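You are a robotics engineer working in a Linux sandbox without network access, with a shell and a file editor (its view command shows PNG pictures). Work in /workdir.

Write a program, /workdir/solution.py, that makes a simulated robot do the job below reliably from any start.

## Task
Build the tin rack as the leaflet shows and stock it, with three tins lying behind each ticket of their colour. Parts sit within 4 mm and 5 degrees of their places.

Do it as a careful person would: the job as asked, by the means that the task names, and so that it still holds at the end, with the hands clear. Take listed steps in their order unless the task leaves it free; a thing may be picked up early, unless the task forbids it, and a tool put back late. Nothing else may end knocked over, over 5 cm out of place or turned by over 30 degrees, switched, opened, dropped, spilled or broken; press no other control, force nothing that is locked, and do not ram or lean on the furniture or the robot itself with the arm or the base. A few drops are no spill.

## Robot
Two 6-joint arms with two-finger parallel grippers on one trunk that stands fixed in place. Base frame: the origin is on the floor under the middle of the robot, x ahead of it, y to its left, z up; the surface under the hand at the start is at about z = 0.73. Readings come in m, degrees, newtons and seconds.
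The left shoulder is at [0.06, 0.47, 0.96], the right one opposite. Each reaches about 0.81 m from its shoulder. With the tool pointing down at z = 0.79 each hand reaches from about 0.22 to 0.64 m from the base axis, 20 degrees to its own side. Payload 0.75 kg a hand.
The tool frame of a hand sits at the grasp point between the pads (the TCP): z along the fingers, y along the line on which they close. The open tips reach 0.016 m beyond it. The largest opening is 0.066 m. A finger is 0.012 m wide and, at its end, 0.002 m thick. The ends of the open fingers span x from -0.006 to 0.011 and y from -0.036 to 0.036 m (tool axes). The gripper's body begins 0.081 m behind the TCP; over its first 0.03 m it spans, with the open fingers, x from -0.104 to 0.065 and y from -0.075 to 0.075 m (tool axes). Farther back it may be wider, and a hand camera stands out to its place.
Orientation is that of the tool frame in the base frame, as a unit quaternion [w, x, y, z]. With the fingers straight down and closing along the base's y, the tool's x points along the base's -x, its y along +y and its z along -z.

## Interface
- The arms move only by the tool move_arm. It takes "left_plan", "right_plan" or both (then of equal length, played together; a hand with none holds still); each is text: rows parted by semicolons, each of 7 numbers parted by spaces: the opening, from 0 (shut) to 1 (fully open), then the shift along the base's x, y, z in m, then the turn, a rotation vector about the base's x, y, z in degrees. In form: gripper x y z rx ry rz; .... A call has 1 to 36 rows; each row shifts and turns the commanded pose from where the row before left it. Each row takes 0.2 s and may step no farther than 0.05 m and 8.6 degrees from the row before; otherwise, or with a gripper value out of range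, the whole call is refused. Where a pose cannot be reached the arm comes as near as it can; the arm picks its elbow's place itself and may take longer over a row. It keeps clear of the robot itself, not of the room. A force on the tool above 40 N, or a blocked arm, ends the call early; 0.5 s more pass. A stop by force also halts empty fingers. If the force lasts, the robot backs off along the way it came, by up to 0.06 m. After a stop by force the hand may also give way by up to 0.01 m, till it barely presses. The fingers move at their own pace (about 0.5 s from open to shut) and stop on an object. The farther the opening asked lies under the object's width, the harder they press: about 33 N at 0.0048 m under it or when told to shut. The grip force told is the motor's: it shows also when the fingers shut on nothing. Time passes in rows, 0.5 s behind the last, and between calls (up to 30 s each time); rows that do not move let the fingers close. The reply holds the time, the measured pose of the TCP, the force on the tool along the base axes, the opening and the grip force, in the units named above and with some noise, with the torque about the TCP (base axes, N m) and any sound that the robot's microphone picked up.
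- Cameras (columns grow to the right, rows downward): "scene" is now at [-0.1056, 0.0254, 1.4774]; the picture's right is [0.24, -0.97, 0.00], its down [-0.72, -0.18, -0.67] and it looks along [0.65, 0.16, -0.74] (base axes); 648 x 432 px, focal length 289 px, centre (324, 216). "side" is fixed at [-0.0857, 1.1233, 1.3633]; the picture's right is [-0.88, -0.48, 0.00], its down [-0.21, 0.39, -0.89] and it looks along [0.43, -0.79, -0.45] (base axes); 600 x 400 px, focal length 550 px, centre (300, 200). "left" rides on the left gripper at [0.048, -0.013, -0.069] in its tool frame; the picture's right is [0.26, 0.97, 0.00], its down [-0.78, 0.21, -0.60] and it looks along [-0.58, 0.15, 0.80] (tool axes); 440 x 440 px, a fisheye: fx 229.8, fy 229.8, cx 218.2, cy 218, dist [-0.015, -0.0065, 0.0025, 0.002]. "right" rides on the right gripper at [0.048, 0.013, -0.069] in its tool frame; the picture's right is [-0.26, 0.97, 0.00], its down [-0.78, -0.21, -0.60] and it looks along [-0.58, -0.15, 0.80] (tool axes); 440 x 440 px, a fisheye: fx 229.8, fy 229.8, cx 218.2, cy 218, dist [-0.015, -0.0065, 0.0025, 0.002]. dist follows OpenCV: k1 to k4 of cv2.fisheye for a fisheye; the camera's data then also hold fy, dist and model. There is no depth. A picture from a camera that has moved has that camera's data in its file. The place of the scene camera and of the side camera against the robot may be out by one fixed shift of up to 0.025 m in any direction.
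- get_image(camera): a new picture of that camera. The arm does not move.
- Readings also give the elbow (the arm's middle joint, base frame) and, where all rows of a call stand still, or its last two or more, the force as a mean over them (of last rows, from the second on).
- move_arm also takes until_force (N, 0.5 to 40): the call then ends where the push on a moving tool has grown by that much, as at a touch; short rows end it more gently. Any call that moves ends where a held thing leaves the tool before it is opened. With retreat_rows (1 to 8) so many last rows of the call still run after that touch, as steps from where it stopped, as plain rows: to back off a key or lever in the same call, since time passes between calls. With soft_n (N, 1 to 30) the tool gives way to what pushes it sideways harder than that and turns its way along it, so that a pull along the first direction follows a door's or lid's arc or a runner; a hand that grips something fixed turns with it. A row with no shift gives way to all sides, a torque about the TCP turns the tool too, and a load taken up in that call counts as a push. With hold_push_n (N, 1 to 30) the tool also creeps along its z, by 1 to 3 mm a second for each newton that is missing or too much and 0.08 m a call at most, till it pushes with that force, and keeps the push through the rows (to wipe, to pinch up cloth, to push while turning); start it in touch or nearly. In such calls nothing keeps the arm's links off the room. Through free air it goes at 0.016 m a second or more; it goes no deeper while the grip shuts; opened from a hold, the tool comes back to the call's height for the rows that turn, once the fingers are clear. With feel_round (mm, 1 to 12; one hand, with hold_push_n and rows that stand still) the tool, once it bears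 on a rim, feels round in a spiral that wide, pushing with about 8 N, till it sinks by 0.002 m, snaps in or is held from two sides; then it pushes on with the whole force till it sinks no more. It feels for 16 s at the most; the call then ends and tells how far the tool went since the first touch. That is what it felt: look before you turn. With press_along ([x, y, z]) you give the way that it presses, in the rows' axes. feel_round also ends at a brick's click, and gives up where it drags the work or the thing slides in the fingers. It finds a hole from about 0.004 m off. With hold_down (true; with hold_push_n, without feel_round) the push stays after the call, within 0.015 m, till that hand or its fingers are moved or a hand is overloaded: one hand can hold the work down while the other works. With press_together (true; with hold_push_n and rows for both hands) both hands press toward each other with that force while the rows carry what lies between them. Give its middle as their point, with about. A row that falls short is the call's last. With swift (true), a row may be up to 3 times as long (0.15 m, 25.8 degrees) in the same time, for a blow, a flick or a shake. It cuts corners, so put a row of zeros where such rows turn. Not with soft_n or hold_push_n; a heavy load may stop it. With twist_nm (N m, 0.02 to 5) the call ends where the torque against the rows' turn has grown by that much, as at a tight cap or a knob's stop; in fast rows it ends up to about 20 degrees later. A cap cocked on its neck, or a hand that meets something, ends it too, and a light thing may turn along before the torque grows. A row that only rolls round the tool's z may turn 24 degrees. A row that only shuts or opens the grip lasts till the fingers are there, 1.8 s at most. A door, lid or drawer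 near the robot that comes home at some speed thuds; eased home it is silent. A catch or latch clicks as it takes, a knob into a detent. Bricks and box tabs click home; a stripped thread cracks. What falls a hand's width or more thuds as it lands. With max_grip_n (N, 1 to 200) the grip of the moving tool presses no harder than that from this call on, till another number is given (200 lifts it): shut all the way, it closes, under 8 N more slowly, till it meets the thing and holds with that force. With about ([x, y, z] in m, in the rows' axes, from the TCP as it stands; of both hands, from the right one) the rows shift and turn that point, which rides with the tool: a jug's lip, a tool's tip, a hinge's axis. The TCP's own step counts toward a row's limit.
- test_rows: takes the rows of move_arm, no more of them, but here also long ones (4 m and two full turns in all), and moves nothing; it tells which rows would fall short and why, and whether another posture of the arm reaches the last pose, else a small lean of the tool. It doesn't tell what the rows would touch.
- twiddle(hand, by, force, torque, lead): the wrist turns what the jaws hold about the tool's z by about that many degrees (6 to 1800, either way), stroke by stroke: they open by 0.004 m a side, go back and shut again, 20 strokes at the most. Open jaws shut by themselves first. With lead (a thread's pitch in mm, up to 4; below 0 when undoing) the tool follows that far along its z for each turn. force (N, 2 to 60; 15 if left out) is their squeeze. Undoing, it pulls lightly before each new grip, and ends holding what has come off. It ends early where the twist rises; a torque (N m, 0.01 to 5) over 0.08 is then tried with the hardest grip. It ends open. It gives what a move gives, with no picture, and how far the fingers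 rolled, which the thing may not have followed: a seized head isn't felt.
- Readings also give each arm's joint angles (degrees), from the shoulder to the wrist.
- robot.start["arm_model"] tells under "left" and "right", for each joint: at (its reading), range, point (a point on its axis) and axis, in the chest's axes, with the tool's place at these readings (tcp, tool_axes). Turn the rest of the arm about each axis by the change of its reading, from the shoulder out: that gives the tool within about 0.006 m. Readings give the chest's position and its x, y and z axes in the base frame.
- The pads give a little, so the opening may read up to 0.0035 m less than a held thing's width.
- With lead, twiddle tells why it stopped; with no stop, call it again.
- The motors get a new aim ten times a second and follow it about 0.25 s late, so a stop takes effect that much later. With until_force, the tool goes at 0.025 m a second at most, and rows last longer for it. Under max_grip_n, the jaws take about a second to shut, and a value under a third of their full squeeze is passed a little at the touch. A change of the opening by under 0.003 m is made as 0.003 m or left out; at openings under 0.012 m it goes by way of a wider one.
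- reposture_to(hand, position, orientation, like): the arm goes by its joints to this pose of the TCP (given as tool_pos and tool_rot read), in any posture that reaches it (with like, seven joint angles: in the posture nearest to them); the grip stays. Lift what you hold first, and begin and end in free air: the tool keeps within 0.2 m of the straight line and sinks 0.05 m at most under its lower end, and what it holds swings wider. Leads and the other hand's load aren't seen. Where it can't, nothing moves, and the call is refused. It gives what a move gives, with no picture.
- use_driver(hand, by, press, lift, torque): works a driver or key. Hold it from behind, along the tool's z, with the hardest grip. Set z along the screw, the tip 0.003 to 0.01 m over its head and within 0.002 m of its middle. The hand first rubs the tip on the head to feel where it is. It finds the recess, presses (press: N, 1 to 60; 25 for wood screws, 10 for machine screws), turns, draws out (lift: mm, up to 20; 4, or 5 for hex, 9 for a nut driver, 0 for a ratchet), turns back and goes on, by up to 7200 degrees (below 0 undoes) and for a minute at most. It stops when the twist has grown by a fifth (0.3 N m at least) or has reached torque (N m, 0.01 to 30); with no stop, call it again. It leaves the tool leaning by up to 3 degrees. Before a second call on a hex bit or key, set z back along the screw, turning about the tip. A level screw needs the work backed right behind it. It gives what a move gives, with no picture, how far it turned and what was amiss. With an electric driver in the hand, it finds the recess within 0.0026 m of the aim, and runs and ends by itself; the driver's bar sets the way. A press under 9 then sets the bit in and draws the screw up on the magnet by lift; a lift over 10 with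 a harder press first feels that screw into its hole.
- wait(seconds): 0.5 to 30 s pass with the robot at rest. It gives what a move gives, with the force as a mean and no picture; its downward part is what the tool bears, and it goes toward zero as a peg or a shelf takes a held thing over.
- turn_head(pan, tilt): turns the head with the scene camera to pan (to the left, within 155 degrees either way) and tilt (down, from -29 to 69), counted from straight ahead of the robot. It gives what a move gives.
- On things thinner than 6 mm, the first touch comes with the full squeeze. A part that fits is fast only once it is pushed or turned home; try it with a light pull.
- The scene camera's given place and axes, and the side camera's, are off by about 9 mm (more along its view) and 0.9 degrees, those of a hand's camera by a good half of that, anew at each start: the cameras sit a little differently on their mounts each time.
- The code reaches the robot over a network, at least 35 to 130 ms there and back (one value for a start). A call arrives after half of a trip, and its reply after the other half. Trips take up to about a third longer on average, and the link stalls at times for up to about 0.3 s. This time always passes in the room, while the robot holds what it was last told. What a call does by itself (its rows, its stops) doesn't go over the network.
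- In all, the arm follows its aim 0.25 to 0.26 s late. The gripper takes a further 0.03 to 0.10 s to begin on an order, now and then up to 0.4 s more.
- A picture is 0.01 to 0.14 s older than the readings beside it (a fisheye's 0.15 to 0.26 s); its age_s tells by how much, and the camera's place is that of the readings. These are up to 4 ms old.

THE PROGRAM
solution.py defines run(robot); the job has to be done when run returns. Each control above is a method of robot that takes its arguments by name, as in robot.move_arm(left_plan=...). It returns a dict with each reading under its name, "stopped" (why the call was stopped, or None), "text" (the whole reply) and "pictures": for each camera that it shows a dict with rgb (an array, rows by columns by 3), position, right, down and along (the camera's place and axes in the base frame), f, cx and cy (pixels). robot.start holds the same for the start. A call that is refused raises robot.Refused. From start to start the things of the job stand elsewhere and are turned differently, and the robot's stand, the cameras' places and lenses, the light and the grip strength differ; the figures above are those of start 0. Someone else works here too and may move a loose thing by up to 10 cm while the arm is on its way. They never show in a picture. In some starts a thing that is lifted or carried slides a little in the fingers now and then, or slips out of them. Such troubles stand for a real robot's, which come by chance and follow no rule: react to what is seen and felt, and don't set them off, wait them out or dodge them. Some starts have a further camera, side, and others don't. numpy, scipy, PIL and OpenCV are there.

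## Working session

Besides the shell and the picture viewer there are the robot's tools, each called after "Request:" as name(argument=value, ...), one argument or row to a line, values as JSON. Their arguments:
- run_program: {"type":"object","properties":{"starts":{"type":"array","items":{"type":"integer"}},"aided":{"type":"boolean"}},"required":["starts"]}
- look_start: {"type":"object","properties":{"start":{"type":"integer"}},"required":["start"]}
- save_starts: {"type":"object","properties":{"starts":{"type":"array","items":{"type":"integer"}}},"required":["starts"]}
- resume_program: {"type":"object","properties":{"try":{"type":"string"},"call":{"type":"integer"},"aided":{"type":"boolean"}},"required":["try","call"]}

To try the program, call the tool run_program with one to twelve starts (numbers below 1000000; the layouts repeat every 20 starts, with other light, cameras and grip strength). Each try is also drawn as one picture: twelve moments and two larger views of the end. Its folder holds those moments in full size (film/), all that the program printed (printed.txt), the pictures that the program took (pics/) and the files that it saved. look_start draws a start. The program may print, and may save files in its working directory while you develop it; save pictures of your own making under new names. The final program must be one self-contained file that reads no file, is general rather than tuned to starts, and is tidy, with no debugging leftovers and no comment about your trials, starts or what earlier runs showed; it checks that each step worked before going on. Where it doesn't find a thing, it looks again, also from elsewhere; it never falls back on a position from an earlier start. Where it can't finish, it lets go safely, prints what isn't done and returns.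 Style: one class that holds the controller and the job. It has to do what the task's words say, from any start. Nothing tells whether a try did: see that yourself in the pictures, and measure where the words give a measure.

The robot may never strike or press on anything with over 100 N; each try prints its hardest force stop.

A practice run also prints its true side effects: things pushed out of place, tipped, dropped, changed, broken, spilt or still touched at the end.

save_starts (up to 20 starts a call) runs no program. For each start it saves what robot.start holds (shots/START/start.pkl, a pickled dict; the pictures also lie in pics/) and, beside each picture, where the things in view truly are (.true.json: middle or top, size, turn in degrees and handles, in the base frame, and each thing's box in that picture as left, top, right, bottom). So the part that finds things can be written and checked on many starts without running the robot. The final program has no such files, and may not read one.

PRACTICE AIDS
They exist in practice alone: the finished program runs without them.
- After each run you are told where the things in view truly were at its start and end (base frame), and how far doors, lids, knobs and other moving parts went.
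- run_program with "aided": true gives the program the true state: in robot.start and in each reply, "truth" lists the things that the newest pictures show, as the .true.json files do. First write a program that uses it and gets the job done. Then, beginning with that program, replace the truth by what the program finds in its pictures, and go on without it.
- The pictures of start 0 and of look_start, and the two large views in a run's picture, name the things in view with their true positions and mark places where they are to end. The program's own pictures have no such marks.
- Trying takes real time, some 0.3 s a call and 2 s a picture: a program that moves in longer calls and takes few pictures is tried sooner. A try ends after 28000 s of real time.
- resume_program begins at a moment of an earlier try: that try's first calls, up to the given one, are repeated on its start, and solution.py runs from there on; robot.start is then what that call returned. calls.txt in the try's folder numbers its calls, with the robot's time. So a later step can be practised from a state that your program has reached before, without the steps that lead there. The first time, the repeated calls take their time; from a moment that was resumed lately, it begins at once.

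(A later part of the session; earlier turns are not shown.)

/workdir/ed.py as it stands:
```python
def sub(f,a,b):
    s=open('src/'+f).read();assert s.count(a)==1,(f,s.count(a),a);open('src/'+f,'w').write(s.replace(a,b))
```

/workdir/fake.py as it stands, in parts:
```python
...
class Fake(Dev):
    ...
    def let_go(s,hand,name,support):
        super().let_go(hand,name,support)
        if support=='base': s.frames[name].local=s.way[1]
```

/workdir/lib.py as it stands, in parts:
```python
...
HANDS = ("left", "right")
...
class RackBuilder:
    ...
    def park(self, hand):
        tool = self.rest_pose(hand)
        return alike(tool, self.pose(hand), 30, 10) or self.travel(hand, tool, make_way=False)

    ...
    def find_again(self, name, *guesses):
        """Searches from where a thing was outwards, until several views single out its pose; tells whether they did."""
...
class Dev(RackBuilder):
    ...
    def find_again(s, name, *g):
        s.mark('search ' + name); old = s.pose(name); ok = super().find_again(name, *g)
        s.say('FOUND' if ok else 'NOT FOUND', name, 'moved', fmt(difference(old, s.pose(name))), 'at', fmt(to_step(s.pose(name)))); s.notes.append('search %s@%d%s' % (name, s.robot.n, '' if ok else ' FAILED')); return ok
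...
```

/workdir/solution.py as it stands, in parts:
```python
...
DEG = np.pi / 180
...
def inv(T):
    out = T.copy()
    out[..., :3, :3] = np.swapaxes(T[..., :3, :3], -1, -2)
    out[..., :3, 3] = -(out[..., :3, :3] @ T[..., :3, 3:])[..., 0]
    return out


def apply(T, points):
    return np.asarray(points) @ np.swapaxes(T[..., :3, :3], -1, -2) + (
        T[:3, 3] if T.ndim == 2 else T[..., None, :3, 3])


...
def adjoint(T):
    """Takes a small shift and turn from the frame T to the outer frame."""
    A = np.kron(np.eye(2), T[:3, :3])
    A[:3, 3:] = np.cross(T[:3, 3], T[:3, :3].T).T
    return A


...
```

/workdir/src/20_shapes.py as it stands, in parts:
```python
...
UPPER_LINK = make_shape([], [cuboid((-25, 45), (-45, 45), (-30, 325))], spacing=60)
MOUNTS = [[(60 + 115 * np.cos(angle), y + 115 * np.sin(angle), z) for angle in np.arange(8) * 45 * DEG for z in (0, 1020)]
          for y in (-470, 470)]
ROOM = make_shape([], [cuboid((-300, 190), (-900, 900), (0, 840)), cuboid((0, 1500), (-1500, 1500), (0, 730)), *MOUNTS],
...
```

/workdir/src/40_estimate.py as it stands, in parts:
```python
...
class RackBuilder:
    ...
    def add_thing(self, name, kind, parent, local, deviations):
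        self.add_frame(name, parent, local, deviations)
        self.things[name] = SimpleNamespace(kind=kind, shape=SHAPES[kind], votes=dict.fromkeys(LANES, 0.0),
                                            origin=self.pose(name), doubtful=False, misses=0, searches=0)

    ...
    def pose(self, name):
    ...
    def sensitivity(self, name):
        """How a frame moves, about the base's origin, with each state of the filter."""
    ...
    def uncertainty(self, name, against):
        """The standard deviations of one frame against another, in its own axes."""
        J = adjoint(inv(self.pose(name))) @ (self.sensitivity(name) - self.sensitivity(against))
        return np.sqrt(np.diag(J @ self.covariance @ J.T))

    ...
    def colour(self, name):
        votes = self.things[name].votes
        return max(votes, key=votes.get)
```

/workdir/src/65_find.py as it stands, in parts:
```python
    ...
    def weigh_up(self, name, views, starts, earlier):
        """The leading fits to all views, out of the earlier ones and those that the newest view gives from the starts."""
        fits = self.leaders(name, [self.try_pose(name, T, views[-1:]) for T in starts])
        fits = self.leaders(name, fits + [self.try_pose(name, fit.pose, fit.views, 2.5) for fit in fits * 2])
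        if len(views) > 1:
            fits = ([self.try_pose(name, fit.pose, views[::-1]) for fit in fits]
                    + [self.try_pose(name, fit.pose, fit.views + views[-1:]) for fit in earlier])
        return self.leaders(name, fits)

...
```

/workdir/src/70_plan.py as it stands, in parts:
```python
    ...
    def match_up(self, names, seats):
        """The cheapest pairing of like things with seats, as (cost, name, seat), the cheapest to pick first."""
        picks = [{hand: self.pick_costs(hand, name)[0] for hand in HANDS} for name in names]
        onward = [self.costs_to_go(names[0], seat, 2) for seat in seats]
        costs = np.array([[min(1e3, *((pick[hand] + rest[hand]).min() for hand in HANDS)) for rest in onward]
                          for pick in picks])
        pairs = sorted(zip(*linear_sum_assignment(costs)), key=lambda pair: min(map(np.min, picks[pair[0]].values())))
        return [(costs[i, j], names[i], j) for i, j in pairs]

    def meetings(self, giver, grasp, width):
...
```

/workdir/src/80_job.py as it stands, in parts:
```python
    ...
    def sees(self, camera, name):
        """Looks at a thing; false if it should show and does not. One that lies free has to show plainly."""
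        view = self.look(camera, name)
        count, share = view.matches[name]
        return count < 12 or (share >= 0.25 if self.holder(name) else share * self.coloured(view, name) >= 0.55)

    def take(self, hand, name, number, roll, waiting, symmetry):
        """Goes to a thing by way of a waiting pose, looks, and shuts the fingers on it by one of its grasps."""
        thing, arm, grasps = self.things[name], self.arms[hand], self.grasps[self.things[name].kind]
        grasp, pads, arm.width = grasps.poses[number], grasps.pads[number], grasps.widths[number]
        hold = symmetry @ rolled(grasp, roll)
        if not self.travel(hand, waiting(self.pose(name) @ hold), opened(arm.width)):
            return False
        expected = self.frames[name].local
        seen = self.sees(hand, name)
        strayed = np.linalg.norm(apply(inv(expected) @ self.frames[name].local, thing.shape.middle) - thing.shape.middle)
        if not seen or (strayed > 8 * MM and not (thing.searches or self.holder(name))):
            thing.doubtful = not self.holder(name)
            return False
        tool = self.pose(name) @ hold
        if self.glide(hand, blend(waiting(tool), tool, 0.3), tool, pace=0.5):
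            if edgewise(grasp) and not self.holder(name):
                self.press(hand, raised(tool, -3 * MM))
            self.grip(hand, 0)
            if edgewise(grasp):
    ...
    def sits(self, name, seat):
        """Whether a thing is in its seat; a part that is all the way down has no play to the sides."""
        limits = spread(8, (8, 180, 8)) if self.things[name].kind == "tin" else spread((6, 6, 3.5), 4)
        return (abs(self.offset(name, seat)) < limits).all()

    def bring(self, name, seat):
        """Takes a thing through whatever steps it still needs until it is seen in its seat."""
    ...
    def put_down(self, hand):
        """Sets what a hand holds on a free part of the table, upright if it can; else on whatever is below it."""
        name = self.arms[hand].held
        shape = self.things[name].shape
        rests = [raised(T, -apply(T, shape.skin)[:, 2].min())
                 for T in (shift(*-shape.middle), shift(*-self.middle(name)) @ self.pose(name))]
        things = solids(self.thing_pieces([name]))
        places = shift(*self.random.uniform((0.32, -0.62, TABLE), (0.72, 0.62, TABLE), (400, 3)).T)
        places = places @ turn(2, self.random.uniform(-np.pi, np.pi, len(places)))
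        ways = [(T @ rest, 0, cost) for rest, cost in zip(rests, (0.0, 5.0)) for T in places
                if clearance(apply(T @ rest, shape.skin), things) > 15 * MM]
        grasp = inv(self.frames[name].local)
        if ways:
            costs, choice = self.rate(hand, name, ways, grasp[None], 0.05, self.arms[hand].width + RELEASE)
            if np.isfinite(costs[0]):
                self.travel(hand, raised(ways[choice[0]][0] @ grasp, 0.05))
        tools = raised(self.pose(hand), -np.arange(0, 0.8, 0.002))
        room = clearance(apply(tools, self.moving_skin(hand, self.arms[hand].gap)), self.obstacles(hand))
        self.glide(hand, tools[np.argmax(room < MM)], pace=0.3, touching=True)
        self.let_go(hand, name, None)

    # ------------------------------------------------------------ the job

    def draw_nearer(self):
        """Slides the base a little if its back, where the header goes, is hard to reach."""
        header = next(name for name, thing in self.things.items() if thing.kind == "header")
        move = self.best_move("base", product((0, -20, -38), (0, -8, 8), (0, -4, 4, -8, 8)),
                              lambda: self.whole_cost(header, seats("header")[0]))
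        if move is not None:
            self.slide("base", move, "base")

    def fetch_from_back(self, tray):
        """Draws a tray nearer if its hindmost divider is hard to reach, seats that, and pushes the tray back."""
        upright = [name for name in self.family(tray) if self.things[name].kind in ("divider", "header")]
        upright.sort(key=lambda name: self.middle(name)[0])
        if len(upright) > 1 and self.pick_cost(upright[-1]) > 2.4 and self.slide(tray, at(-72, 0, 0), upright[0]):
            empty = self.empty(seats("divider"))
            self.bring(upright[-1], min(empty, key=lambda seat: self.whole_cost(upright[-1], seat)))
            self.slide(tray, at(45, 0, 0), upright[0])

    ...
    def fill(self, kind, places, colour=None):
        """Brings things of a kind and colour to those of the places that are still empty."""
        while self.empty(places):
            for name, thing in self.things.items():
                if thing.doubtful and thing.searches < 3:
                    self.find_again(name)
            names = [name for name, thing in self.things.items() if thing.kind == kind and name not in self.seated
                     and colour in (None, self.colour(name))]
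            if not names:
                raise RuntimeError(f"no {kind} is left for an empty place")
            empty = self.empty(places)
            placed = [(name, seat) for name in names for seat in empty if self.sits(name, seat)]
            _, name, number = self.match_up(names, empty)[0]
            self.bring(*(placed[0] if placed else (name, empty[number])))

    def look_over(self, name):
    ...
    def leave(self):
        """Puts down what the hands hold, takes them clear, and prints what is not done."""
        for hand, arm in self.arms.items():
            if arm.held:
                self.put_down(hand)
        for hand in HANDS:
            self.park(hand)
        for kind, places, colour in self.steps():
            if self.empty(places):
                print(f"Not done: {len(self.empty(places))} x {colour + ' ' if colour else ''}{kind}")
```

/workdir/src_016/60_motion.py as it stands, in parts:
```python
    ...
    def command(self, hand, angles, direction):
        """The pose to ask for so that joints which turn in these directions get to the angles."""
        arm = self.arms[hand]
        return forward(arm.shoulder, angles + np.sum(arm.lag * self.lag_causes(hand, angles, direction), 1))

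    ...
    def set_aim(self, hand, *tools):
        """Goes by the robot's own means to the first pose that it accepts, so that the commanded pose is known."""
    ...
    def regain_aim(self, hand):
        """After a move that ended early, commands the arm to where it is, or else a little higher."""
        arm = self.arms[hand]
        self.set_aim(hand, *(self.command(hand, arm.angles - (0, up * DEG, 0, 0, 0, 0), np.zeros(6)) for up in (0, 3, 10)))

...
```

```bash
cd /workdir; cp -r src src_017; cat > e.py <<'E'
from ed import sub
sub('40_estimate.py', "origin=self.pose(name), doubtful=False, misses=0, searches=0)", "origin=self.pose(name), doubtful=False, misses=0, searches=0, setbacks=0)")
sub('80_job.py', '''        self.let_go(hand, name, None)

''', '''        self.let_go(hand, name, None)

    def empty_hands(self):
        for hand, arm in self.arms.items():
            if arm.held:
                self.put_down(hand)

    def attempt(self, name, seat):
        """Brings a thing to its seat, or else leaves it lying, to be looked at afresh."""
        try:
            self.bring(name, seat)
        except RuntimeError as trouble:
            print(f"Setback: {trouble}")
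            self.empty_hands()
            self.things[name].setbacks += 1
            self.things[name].doubtful = True

''')
sub('80_job.py', "self.bring(upright[-1], min(", "self.attempt(upright[-1], min(")
sub('80_job.py', '''        """Brings things of a kind and colour to those of the places that are still empty."""
        while self.empty(places):
            for name, thing in self.things.items():
                if thing.doubtful and thing.searches < 3:
                    self.find_again(name)
            names = [name for name, thing in self.things.items() if thing.kind == kind and name not in self.seated
                     and colour in (None, self.colour(name))]
            if not names:
                raise RuntimeError(f"no {kind} is left for an empty place")
            empty = self.empty(places)
            placed = [(name, seat) for name in names for seat in empty if self.sits(name, seat)]
            _, name, number = self.match_up(names, empty)[0]
            self.bring(*(placed[0] if placed else (name, empty[number])))
''', '''        """Brings things of a kind and colour to those of the places that are still empty, troublesome ones last."""
        while self.empty(places):
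            for name, thing in self.things.items():
                if thing.doubtful and thing.searches < 3:
                    self.find_again(name)
            setbacks = {name: thing.setbacks for name, thing in self.things.items() if thing.kind == kind
                        and name not in self.seated and colour in (None, self.colour(name)) and thing.setbacks < 3}
            if not setbacks:
                raise RuntimeError(f"no {kind} is left for an empty place")
            names, empty = [name for name in setbacks if setbacks[name] == min(setbacks.values())], self.empty(places)
            placed = [(name, seat) for name in setbacks for seat in empty if self.sits(name, seat)]
            name, number = self.match_up(names, empty)
            self.attempt(*(placed[0] if placed else (name, empty[number])))
''')
sub('80_job.py', '''        for hand, arm in self.arms.items():
            if arm.held:
                self.put_down(hand)
        for hand in HANDS:
            self.park(hand)
''', '''        self.empty_hands()
        for hand in HANDS:
            self.park(hand)
''')
sub('70_plan.py', '''        """The cheapest pairing of like things with seats, as (cost, name, seat), the cheapest to pick first."""''',
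 '''        """Of the cheapest pairing of like things with seats, the thing that is easiest to pick and its seat's number."""''')
sub('70_plan.py', '''        pairs = sorted(zip(*linear_sum_assignment(costs)), key=lambda pair: min(map(np.min, picks[pair[0]].values())))
        return [(costs[i, j], names[i], j) for i, j in pairs]
''', '''        i, j = min(zip(*linear_sum_assignment(costs)), key=lambda pair: min(map(np.min, picks[pair[0]].values())))
        return names[i], j
''')
E
python e.py; grep -n "match_up\|uncertainty\|HAND_BALLS\|LENS_PLACE" src/*.py t_fake.py t_pl.py fake.py | grep -v x_resume | cut -c1-160; cat src/30_vision.py
```

```text
src/20_shapes.py:256:LENS_PLACE = np.array([48, 0, -69]) * MM
src/20_shapes.py:257:HAND_BALLS = ((3, 3, 10, 8), (3, 5, -5, 13), (3, 8, -25, 20), (3, 10, -50, 28), (2, 0, -87, 26), (2, 50, -87, 26),
src/30_vision.py:200:    body, part = skin([("", PALM, np.eye(4)), ("", LENS, shift(*LENS_PLACE))]), solids([("", shape, np.eye(4))])
src/30_vision.py:203:    balls = np.array([[(x, side * (y + width / MM / 2 * (z > -60)), z, r) for x, y, z, r in HAND_BALLS
src/40_estimate.py:125:    def uncertainty(self, name, against):
src/70_plan.py:84:    def match_up(self, names, seats):
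src/80_job.py:348:            name, number = self.match_up(names, empty)


# ---------------------------------------------------------------- pictures

DIRECTIONS = 12
TABLE_WOOD = np.array([160.0, 123, 76])


def make_view(picture, camera, angles):
    image = cv2.GaussianBlur(picture["rgb"].astype(np.float32), (0, 0), 0.6)
    centre, dist = np.array([picture["cx"], picture["cy"]]), picture.get("dist")
    rows, columns = np.mgrid[:image.shape[0], :image.shape[1]]
    usable = np.zeros(image.shape[:2], bool)
    usable[4:-4, 4:-4] = True
    if dist is not None:
        usable &= np.hypot(columns - centre[0], rows - centre[1]) < picture["f"]
    return SimpleNamespace(camera=camera, angles=angles, image=image, usable=usable, focal=picture["f"],
                           centre=centre, dist=dist, maps={})


def camera_pose(picture):
    T = shift(*picture["position"])
    T[:3, :3] = Rotation.from_matrix(np.c_[picture["right"], picture["down"], picture["along"]]).as_matrix()
    return T


def project(view, points):
    """The pixels of points in the camera's frame."""
    if view.dist is None:
        return points[..., :2] / np.maximum(points[..., 2:], 1e-3) * view.focal + view.centre
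    radius = np.hypot(points[..., 0], points[..., 1]) + 1e-12
    angle = np.arctan2(radius, points[..., 2])
    scale = view.focal * angle * np.polyval([*view.dist[::-1], 1], angle ** 2) / radius
    return points[..., :2] * scale[..., None] + view.centre


def pixel_index(view, pixels):
    height, width = view.usable.shape
    index = np.rint(pixels).astype(int)
    return np.clip(index[..., 1], 0, height - 1), np.clip(index[..., 0], 0, width - 1)


def hidden(eye, points, planes, growth):
    """Which points lie behind one of the convex solids, each grown by its amount."""
    if not len(points):
        return np.zeros(0, bool)
    at_eye = planes[..., :3] @ eye + planes[..., 3] - growth[:, None]
    at_point = (points @ planes[..., :3].reshape(-1, 3).T).reshape(len(points), *at_eye.shape)
    at_point += planes[..., 3] - growth[:, None]
    i, j = np.nonzero(~((at_point > 0) & (at_eye > 0)).any(2))
    a, b = at_eye[j], at_point[i, j]
    crossing = a / np.where(a == b, 1e-12, a - b)
    through = np.where(a > 0, crossing, 0).max(1) < np.where(b > 0, crossing, 1).min(1)
    return np.bincount(i[through], minlength=len(points)) > 0


def edge_samples(view, shape, T, step):
    """Points along the edges that would show of a shape at pose T in the camera's frame."""
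    E = shape.edges
    a, middle, b = (project(view, apply(T, E[:, :3] + s * (E[:, 3:6] - E[:, :3]))) for s in (0, 0.5, 1))
    length = np.linalg.norm(a - middle, axis=1) + np.linalg.norm(b - middle, axis=1)
    count = np.minimum(length / step + np.arange(len(E)) * 0.618 % 1, 200 / step).astype(int)
    which = np.repeat(np.arange(len(E)), count)
    share = (np.arange(len(which)) - np.repeat(np.cumsum(count) - count, count) + 1) / (count[which] + 1)
    E = E[which]
    along = E[:, 3:6] - E[:, :3]
    points = E[:, :3] + along * share[:, None]
    pixels = project(view, apply(T, points))
    tangent = unit(project(view, apply(T, points + 0.01 * along)) - pixels)
    normals = np.c_[-tangent[:, 1], tangent[:, 0]]
    w1, w2 = (np.sum((project(view, apply(T, points + E[:, k:k + 3])) - pixels) * normals, 1) for k in (6, 9))
    keep = np.where(w1 * w2 > 0, np.maximum(abs(w1), abs(w2)) > 1.5,
                    (np.minimum(abs(w1), abs(w2)) > 2.2) & (E[:, 13] == 0))
    keep &= view.usable[pixel_index(view, pixels)]
    return points[keep], normals[keep], (-E[:, 12] * np.sign(w1))[keep], E[keep, 14].astype(int)


def find_edges(view, pixels, normals, polarity, reach, spread):
    """How far along its normal each sample's edge lies in the picture, and how clear it is."""
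    offsets = np.arange(-reach - 1, reach + 1.01, 0.5)
    tangents = np.c_[normals[:, 1], -normals[:, 0]]
    strips = []
    for side in (-1.3, 0, 1.3):
        grid = ((pixels + side * tangents)[:, None] + normals[:, None] * offsets[:, None]).astype(np.float32)
        strips.append(cv2.remap(view.image, grid[..., 0], grid[..., 1], cv2.INTER_CUBIC,
                                borderMode=cv2.BORDER_REPLICATE))
    profile = sum(strips) / 3
    level = profile.mean((1, 2))[:, None] + 30
    slope = profile[:, 2:] - profile[:, :-2]
    size = np.linalg.norm(slope, axis=2) / level
    sideways = np.linalg.norm(strips[2] - strips[0], axis=2)[:, 1:-1] / 2.6 / level
    allowed = (slope.sum(2) * polarity[:, None] >= 0) & (sideways < 0.45 * size) & (size > 0.03)
    inner = size[:, 1:-1]
    peak = (inner >= size[:, :-2]) & (inner > size[:, 2:]) & allowed[:, 1:-1]
    clear = peak * inner / (inner + 0.08)
    best = (clear * np.exp(-0.5 * (offsets[2:-2] / spread) ** 2)).argmax(1)
    rows = np.arange(len(best))
    before, top, after = (size[rows, best + k] for k in range(3))
    fraction = np.clip(0.5 * (before - after) / np.minimum(before - 2 * top + after, -1e-9), -0.5, 0.5)
    return offsets[best + 2] + 0.5 * fraction, clear[rows, best]


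def edge_maps(view, blur):
    """For each direction, how near an edge of that direction is to each pixel."""
    if not view.maps:
        light = np.log(cv2.GaussianBlur(view.image, (0, 0), 0.7) + 25)
        gx, gy = (cv2.Sobel(light, cv2.CV_32F, *order, scale=1 / 8) for order in ((1, 0), (0, 1)))
        xx, yy, xy = (gx * gx).sum(2), (gy * gy).sum(2), (gx * gy).sum(2)
        strength = (xx + yy) / (xx + yy + 0.05 ** 2) * view.usable
        doubled = np.arctan2(2 * xy, xx - yy)
        view.maps[0] = [(strength * np.exp(4 * (np.cos(doubled - 2 * np.pi * k / DIRECTIONS) - 1))).astype(np.float32)
                        for k in range(DIRECTIONS)]
    if blur not in view.maps:
        kernel = np.ones((2 * int(0.7 * blur) + 1,) * 2, np.uint8)
        soft = [cv2.GaussianBlur(cv2.dilate(m, kernel), (0, 0), 0.6 * blur) for m in view.maps[0]]
        view.maps[blur] = np.array(soft)
    return view.maps[blur]


def direction_index(normals):
    return np.rint(np.arctan2(normals[:, 1], normals[:, 0]) / np.pi * DIRECTIONS).astype(int) % DIRECTIONS


def overall(matches):
    """The count of edge points and the share of them that matched, over several things."""
    counts, shares = np.array(list(matches.values())).T
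    return counts.sum(), counts @ shares / max(counts.sum(), 1)


def filling(view, likeness, pixels):
    """How far the inside of an outline, given by its pixels, has the wanted colour."""
    inside = pixels + 0.35 * (pixels.mean(-2, keepdims=True) - pixels)
    return np.minimum(likeness[pixel_index(view, inside)].mean(-1) + 0.15, 1)


def colour_maps(image, wood):
    """How well each pixel fits each colour, given the colour of the table's wood."""
    balanced = image * (np.array([0.70, 0.54, 0.33]) / wood) ** 0.6 / np.max(wood) ** 0.4 * 0.87
    hue, saturation, value = cv2.split(cv2.cvtColor(balanced.astype(np.float32), cv2.COLOR_RGB2HSV))

    def tinted(middle, width):
        away = (hue - middle + 180) % 360 - 180
        return np.exp(-(away / width) ** 4) * np.clip(4 * saturation - 0.6, 0, 1) * np.clip(12 * value - 0.8, 0, 1)

    maps = {"red": tinted(358, 17), "green": tinted(105, 38), "teal": tinted(172, 22), "blue": tinted(222, 26)}
    light = np.clip((value - 0.48) / 0.14, 0, 1)
    maps["brown"] = tinted(22, 14) * (1 - light * np.clip((hue - 25) / 6, 0, 1))
    maps["wood"] = tinted(37, 16) * light * (1 - maps["brown"])
    maps["white"] = np.clip((0.36 - saturation) / 0.15, 0, 1) * light
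    maps["not teal"] = 1 - maps["teal"]
    maps["label"] = np.maximum.reduce([maps[colour] for colour in LANES])
    return maps


# ---------------------------------------------------------------- collisions

NEAR = 0.03


def solids(things):
    """The convex solids of (name, shape, pose) triples, with their bounding boxes."""
    middles = np.vstack([apply(T, shape.bounds.mean(1)) for _, shape, T in things])
    halves = np.vstack([np.ptp(shape.bounds, axis=1) / 2 @ abs(T[:3, :3]).T for _, shape, T in things])
    return SimpleNamespace(
        planes=np.vstack([shape.planes @ inv(T) for _, shape, T in things]),
        names=np.array([name for name, shape, _ in things for _ in shape.planes]),
        low=middles - halves - NEAR, high=middles + halves + NEAR)


def skin(things):
    return np.vstack([apply(T, shape.skin) for _, shape, T in things])


def clearance(points, obstacles):
    """The least distance from each cloud of points to the solids, up to NEAR; below zero inside them."""
    flat = points.reshape(-1, 3)
    x, y, z = np.ascontiguousarray(flat.T)
    gaps = np.full(len(flat), NEAR)
    near = ((obstacles.low < (x.max(), y.max(), z.max())) & (obstacles.high > (x.min(), y.min(), z.min()))).all(1)
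    for planes, low, high in zip(obstacles.planes[near], obstacles.low[near], obstacles.high[near]):
        i = np.flatnonzero((z < high[2]) & (x > low[0]) & (x < high[0]) & (y > low[1]) & (y < high[1]))
        gaps[i] = np.minimum(gaps[i], (planes[:, :3] @ flat[i].T + planes[:, 3:]).max(0))
    return gaps.reshape(points.shape[:-1]).min(-1)


# ---------------------------------------------------------------- grasps

def make_grasps(shape):
    """The ways to hold a part: the tool's and the pads' poses on it, widths, costs, and which two fit together."""
    holds = [(at(x, 0, z), shape.width, cost, shape.pitches) for x, z, cost in shape.pads]
    height = max(11 - shape.width / 2, shape.width / 2 - 11)
    holds += [(at(x, side * height, z) @ turn(1, slant * DEG) @ turn(0, -side * 90 * DEG), width, 2, range(-45, 46, 15))
              for x, z, slant, width in shape.spans for side in (-1, 1)]
    grasps = []
    for pads, width, cost, pitches in holds:
        lever = (pads[0, 3] - shape.middle[0]) / MM
        grasps += [(pads @ hand_pose((0, 0, 0), yaw, pitch) @ shift(*-PAD), pads, width * MM,
                    cost + (lever * shape.weight / 90) ** 2 + (lever / 110) ** 2 + 0.4 * (pitch / 60) ** 2)
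                   for yaw, pitch in product((0, 180), pitches)]
    body, part = skin([("", PALM, np.eye(4)), ("", LENS, shift(*LENS_PLACE))]), solids([("", shape, np.eye(4))])
    poses, pads, widths, costs = map(np.array, zip(*(grasp for grasp in grasps
                                                     if clearance(apply(grasp[0], body), part) > 8 * MM)))
    balls = np.array([[(x, side * (y + width / MM / 2 * (z > -60)), z, r) for x, y, z, r in HAND_BALLS
                       for side in (-1, 1)] for width in widths]) * MM
    first, second = (apply(T @ poses, balls[..., :3]) for T in (np.eye(4), shape.turnover))
    reach = balls[0, :, 3:] + balls[..., 3].ravel() + 2 * MM
    apart = [(cdist(centres, second.reshape(-1, 3)) > reach).reshape(len(centres), len(poses), -1).all((0, 2))
             for centres in first]
    return SimpleNamespace(poses=poses, pads=pads, widths=widths, costs=costs, apart=np.array(apart))


def opened(width):
    """How far the fingers open to go round something of this width."""
    return np.minimum(width + np.where(width < 10 * MM, 16, 12) * MM, FULL_GAP)


def edgewise(grasps):
    return abs(grasps[..., 1, 1]) < 0.7


def rolled(grasps, angle):
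    """The grasps with the hand leant sideways about the pads, by degrees."""
    pads = shift(*np.moveaxis(apply(grasps, PAD[None])[..., 0, :], -1, 0))
    return pads @ turn(0, np.asarray(angle) * DEG) @ inv(pads) @ grasps


def raised(T, height):
    return shift(z=height) @ T


def approach(tool):
    """Where the hand waits before it takes hold, and where it goes after letting go."""
    return raised(tool, 0.03) @ shift(z=-0.025)
```

```bash
cd /workdir; cat > e.py <<'E'
from ed import sub
sub('40_estimate.py', '''    def uncertainty(self, name, against):
        """The standard deviations of one frame against another, in its own axes."""
        J = adjoint(inv(self.pose(name))) @ (self.sensitivity(name) - self.sensitivity(against))
        return np.sqrt(np.diag(J @ self.covariance @ J.T))

''', '')
sub('20_shapes.py', '''MOUNTS = [[(60 + 115 * np.cos(angle), y + 115 * np.sin(angle), z) for angle in np.arange(8) * 45 * DEG for z in (0, 1020)]
          for y in (-470, 470)]''', '''MOUNTS = [[(60 + 115 * np.cos(angle), y + 115 * np.sin(angle), z)
           for angle in np.arange(8) * 45 * DEG for z in (0, 1020)] for y in (-470, 470)]''')
sub('60_motion.py', '''        self.set_aim(hand, *(self.command(hand, arm.angles - (0, up * DEG, 0, 0, 0, 0), np.zeros(6)) for up in (0, 3, 10)))''',
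'''        postures = [arm.angles - (0, up * DEG, 0, 0, 0, 0) for up in (0, 3, 10)]
        self.set_aim(hand, *(self.command(hand, angles, np.zeros(6)) for angles in postures))''')
sub('65_find.py', '''"""The leading fits to all views, out of the earlier ones and those that the newest view gives from the starts."""''',
 '''"""The leading fits to all views, out of the earlier ones and those that the newest view gives."""''')
sub('80_job.py', '''        expected = self.frames[name].local
        seen = self.sees(hand, name)
        strayed = np.linalg.norm(apply(inv(expected) @ self.frames[name].local, thing.shape.middle) - thing.shape.middle)
''', '''        expected = apply(self.frames[name].local, thing.shape.middle)
        seen = self.sees(hand, name)
        strayed = np.linalg.norm(apply(self.frames[name].local, thing.shape.middle) - expected)
''')
sub('70_plan.py', '''"""Of the cheapest pairing of like things with seats, the thing that is easiest to pick and its seat's number."""''',
'''"""Pairs like things with seats most cheaply; tells the one that is easiest to pick, and its seat's number."""''')
E
python e.py; awk 'length>120{print FILENAME":"FNR": "length}' src/[1-9]*.py; sed -i 's/"""Pairs like things with seats most cheaply; tells the one that is easiest to pick, and its seat.s number."""/"""Pairs like things with seats most cheaply; tells the easiest one to pick, and its seat'"'"'s number."""/' src/70_plan.py; grep -n "Pairs like" src/70_plan.py; ./build.sh src/x_full.py; export OMP_NUM_THREADS=1 OPENBLAS_NUM_THREADS=1; time python t_fake.py 1 2>&1 | tail -5; python -m pyflakes solution.py 2>&1 | head
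```

```text
85:        """Pairs like things with seats most cheaply; tells the easiest one to pick, and its seat's number."""
1 ok calls 281 looks 157 t 728 takes 21 missed 0 places 20 failed 0 cpu 57 elbow [(40, ''), (40, 'ramp 2'), (42, 'header 21'), (43, 'divider 10'), (43, 'tin 16')] j2 67
python3.13: No module named pyflakes
real	0m57.288s
user	0m55.435s
sys	0m1.708s
```

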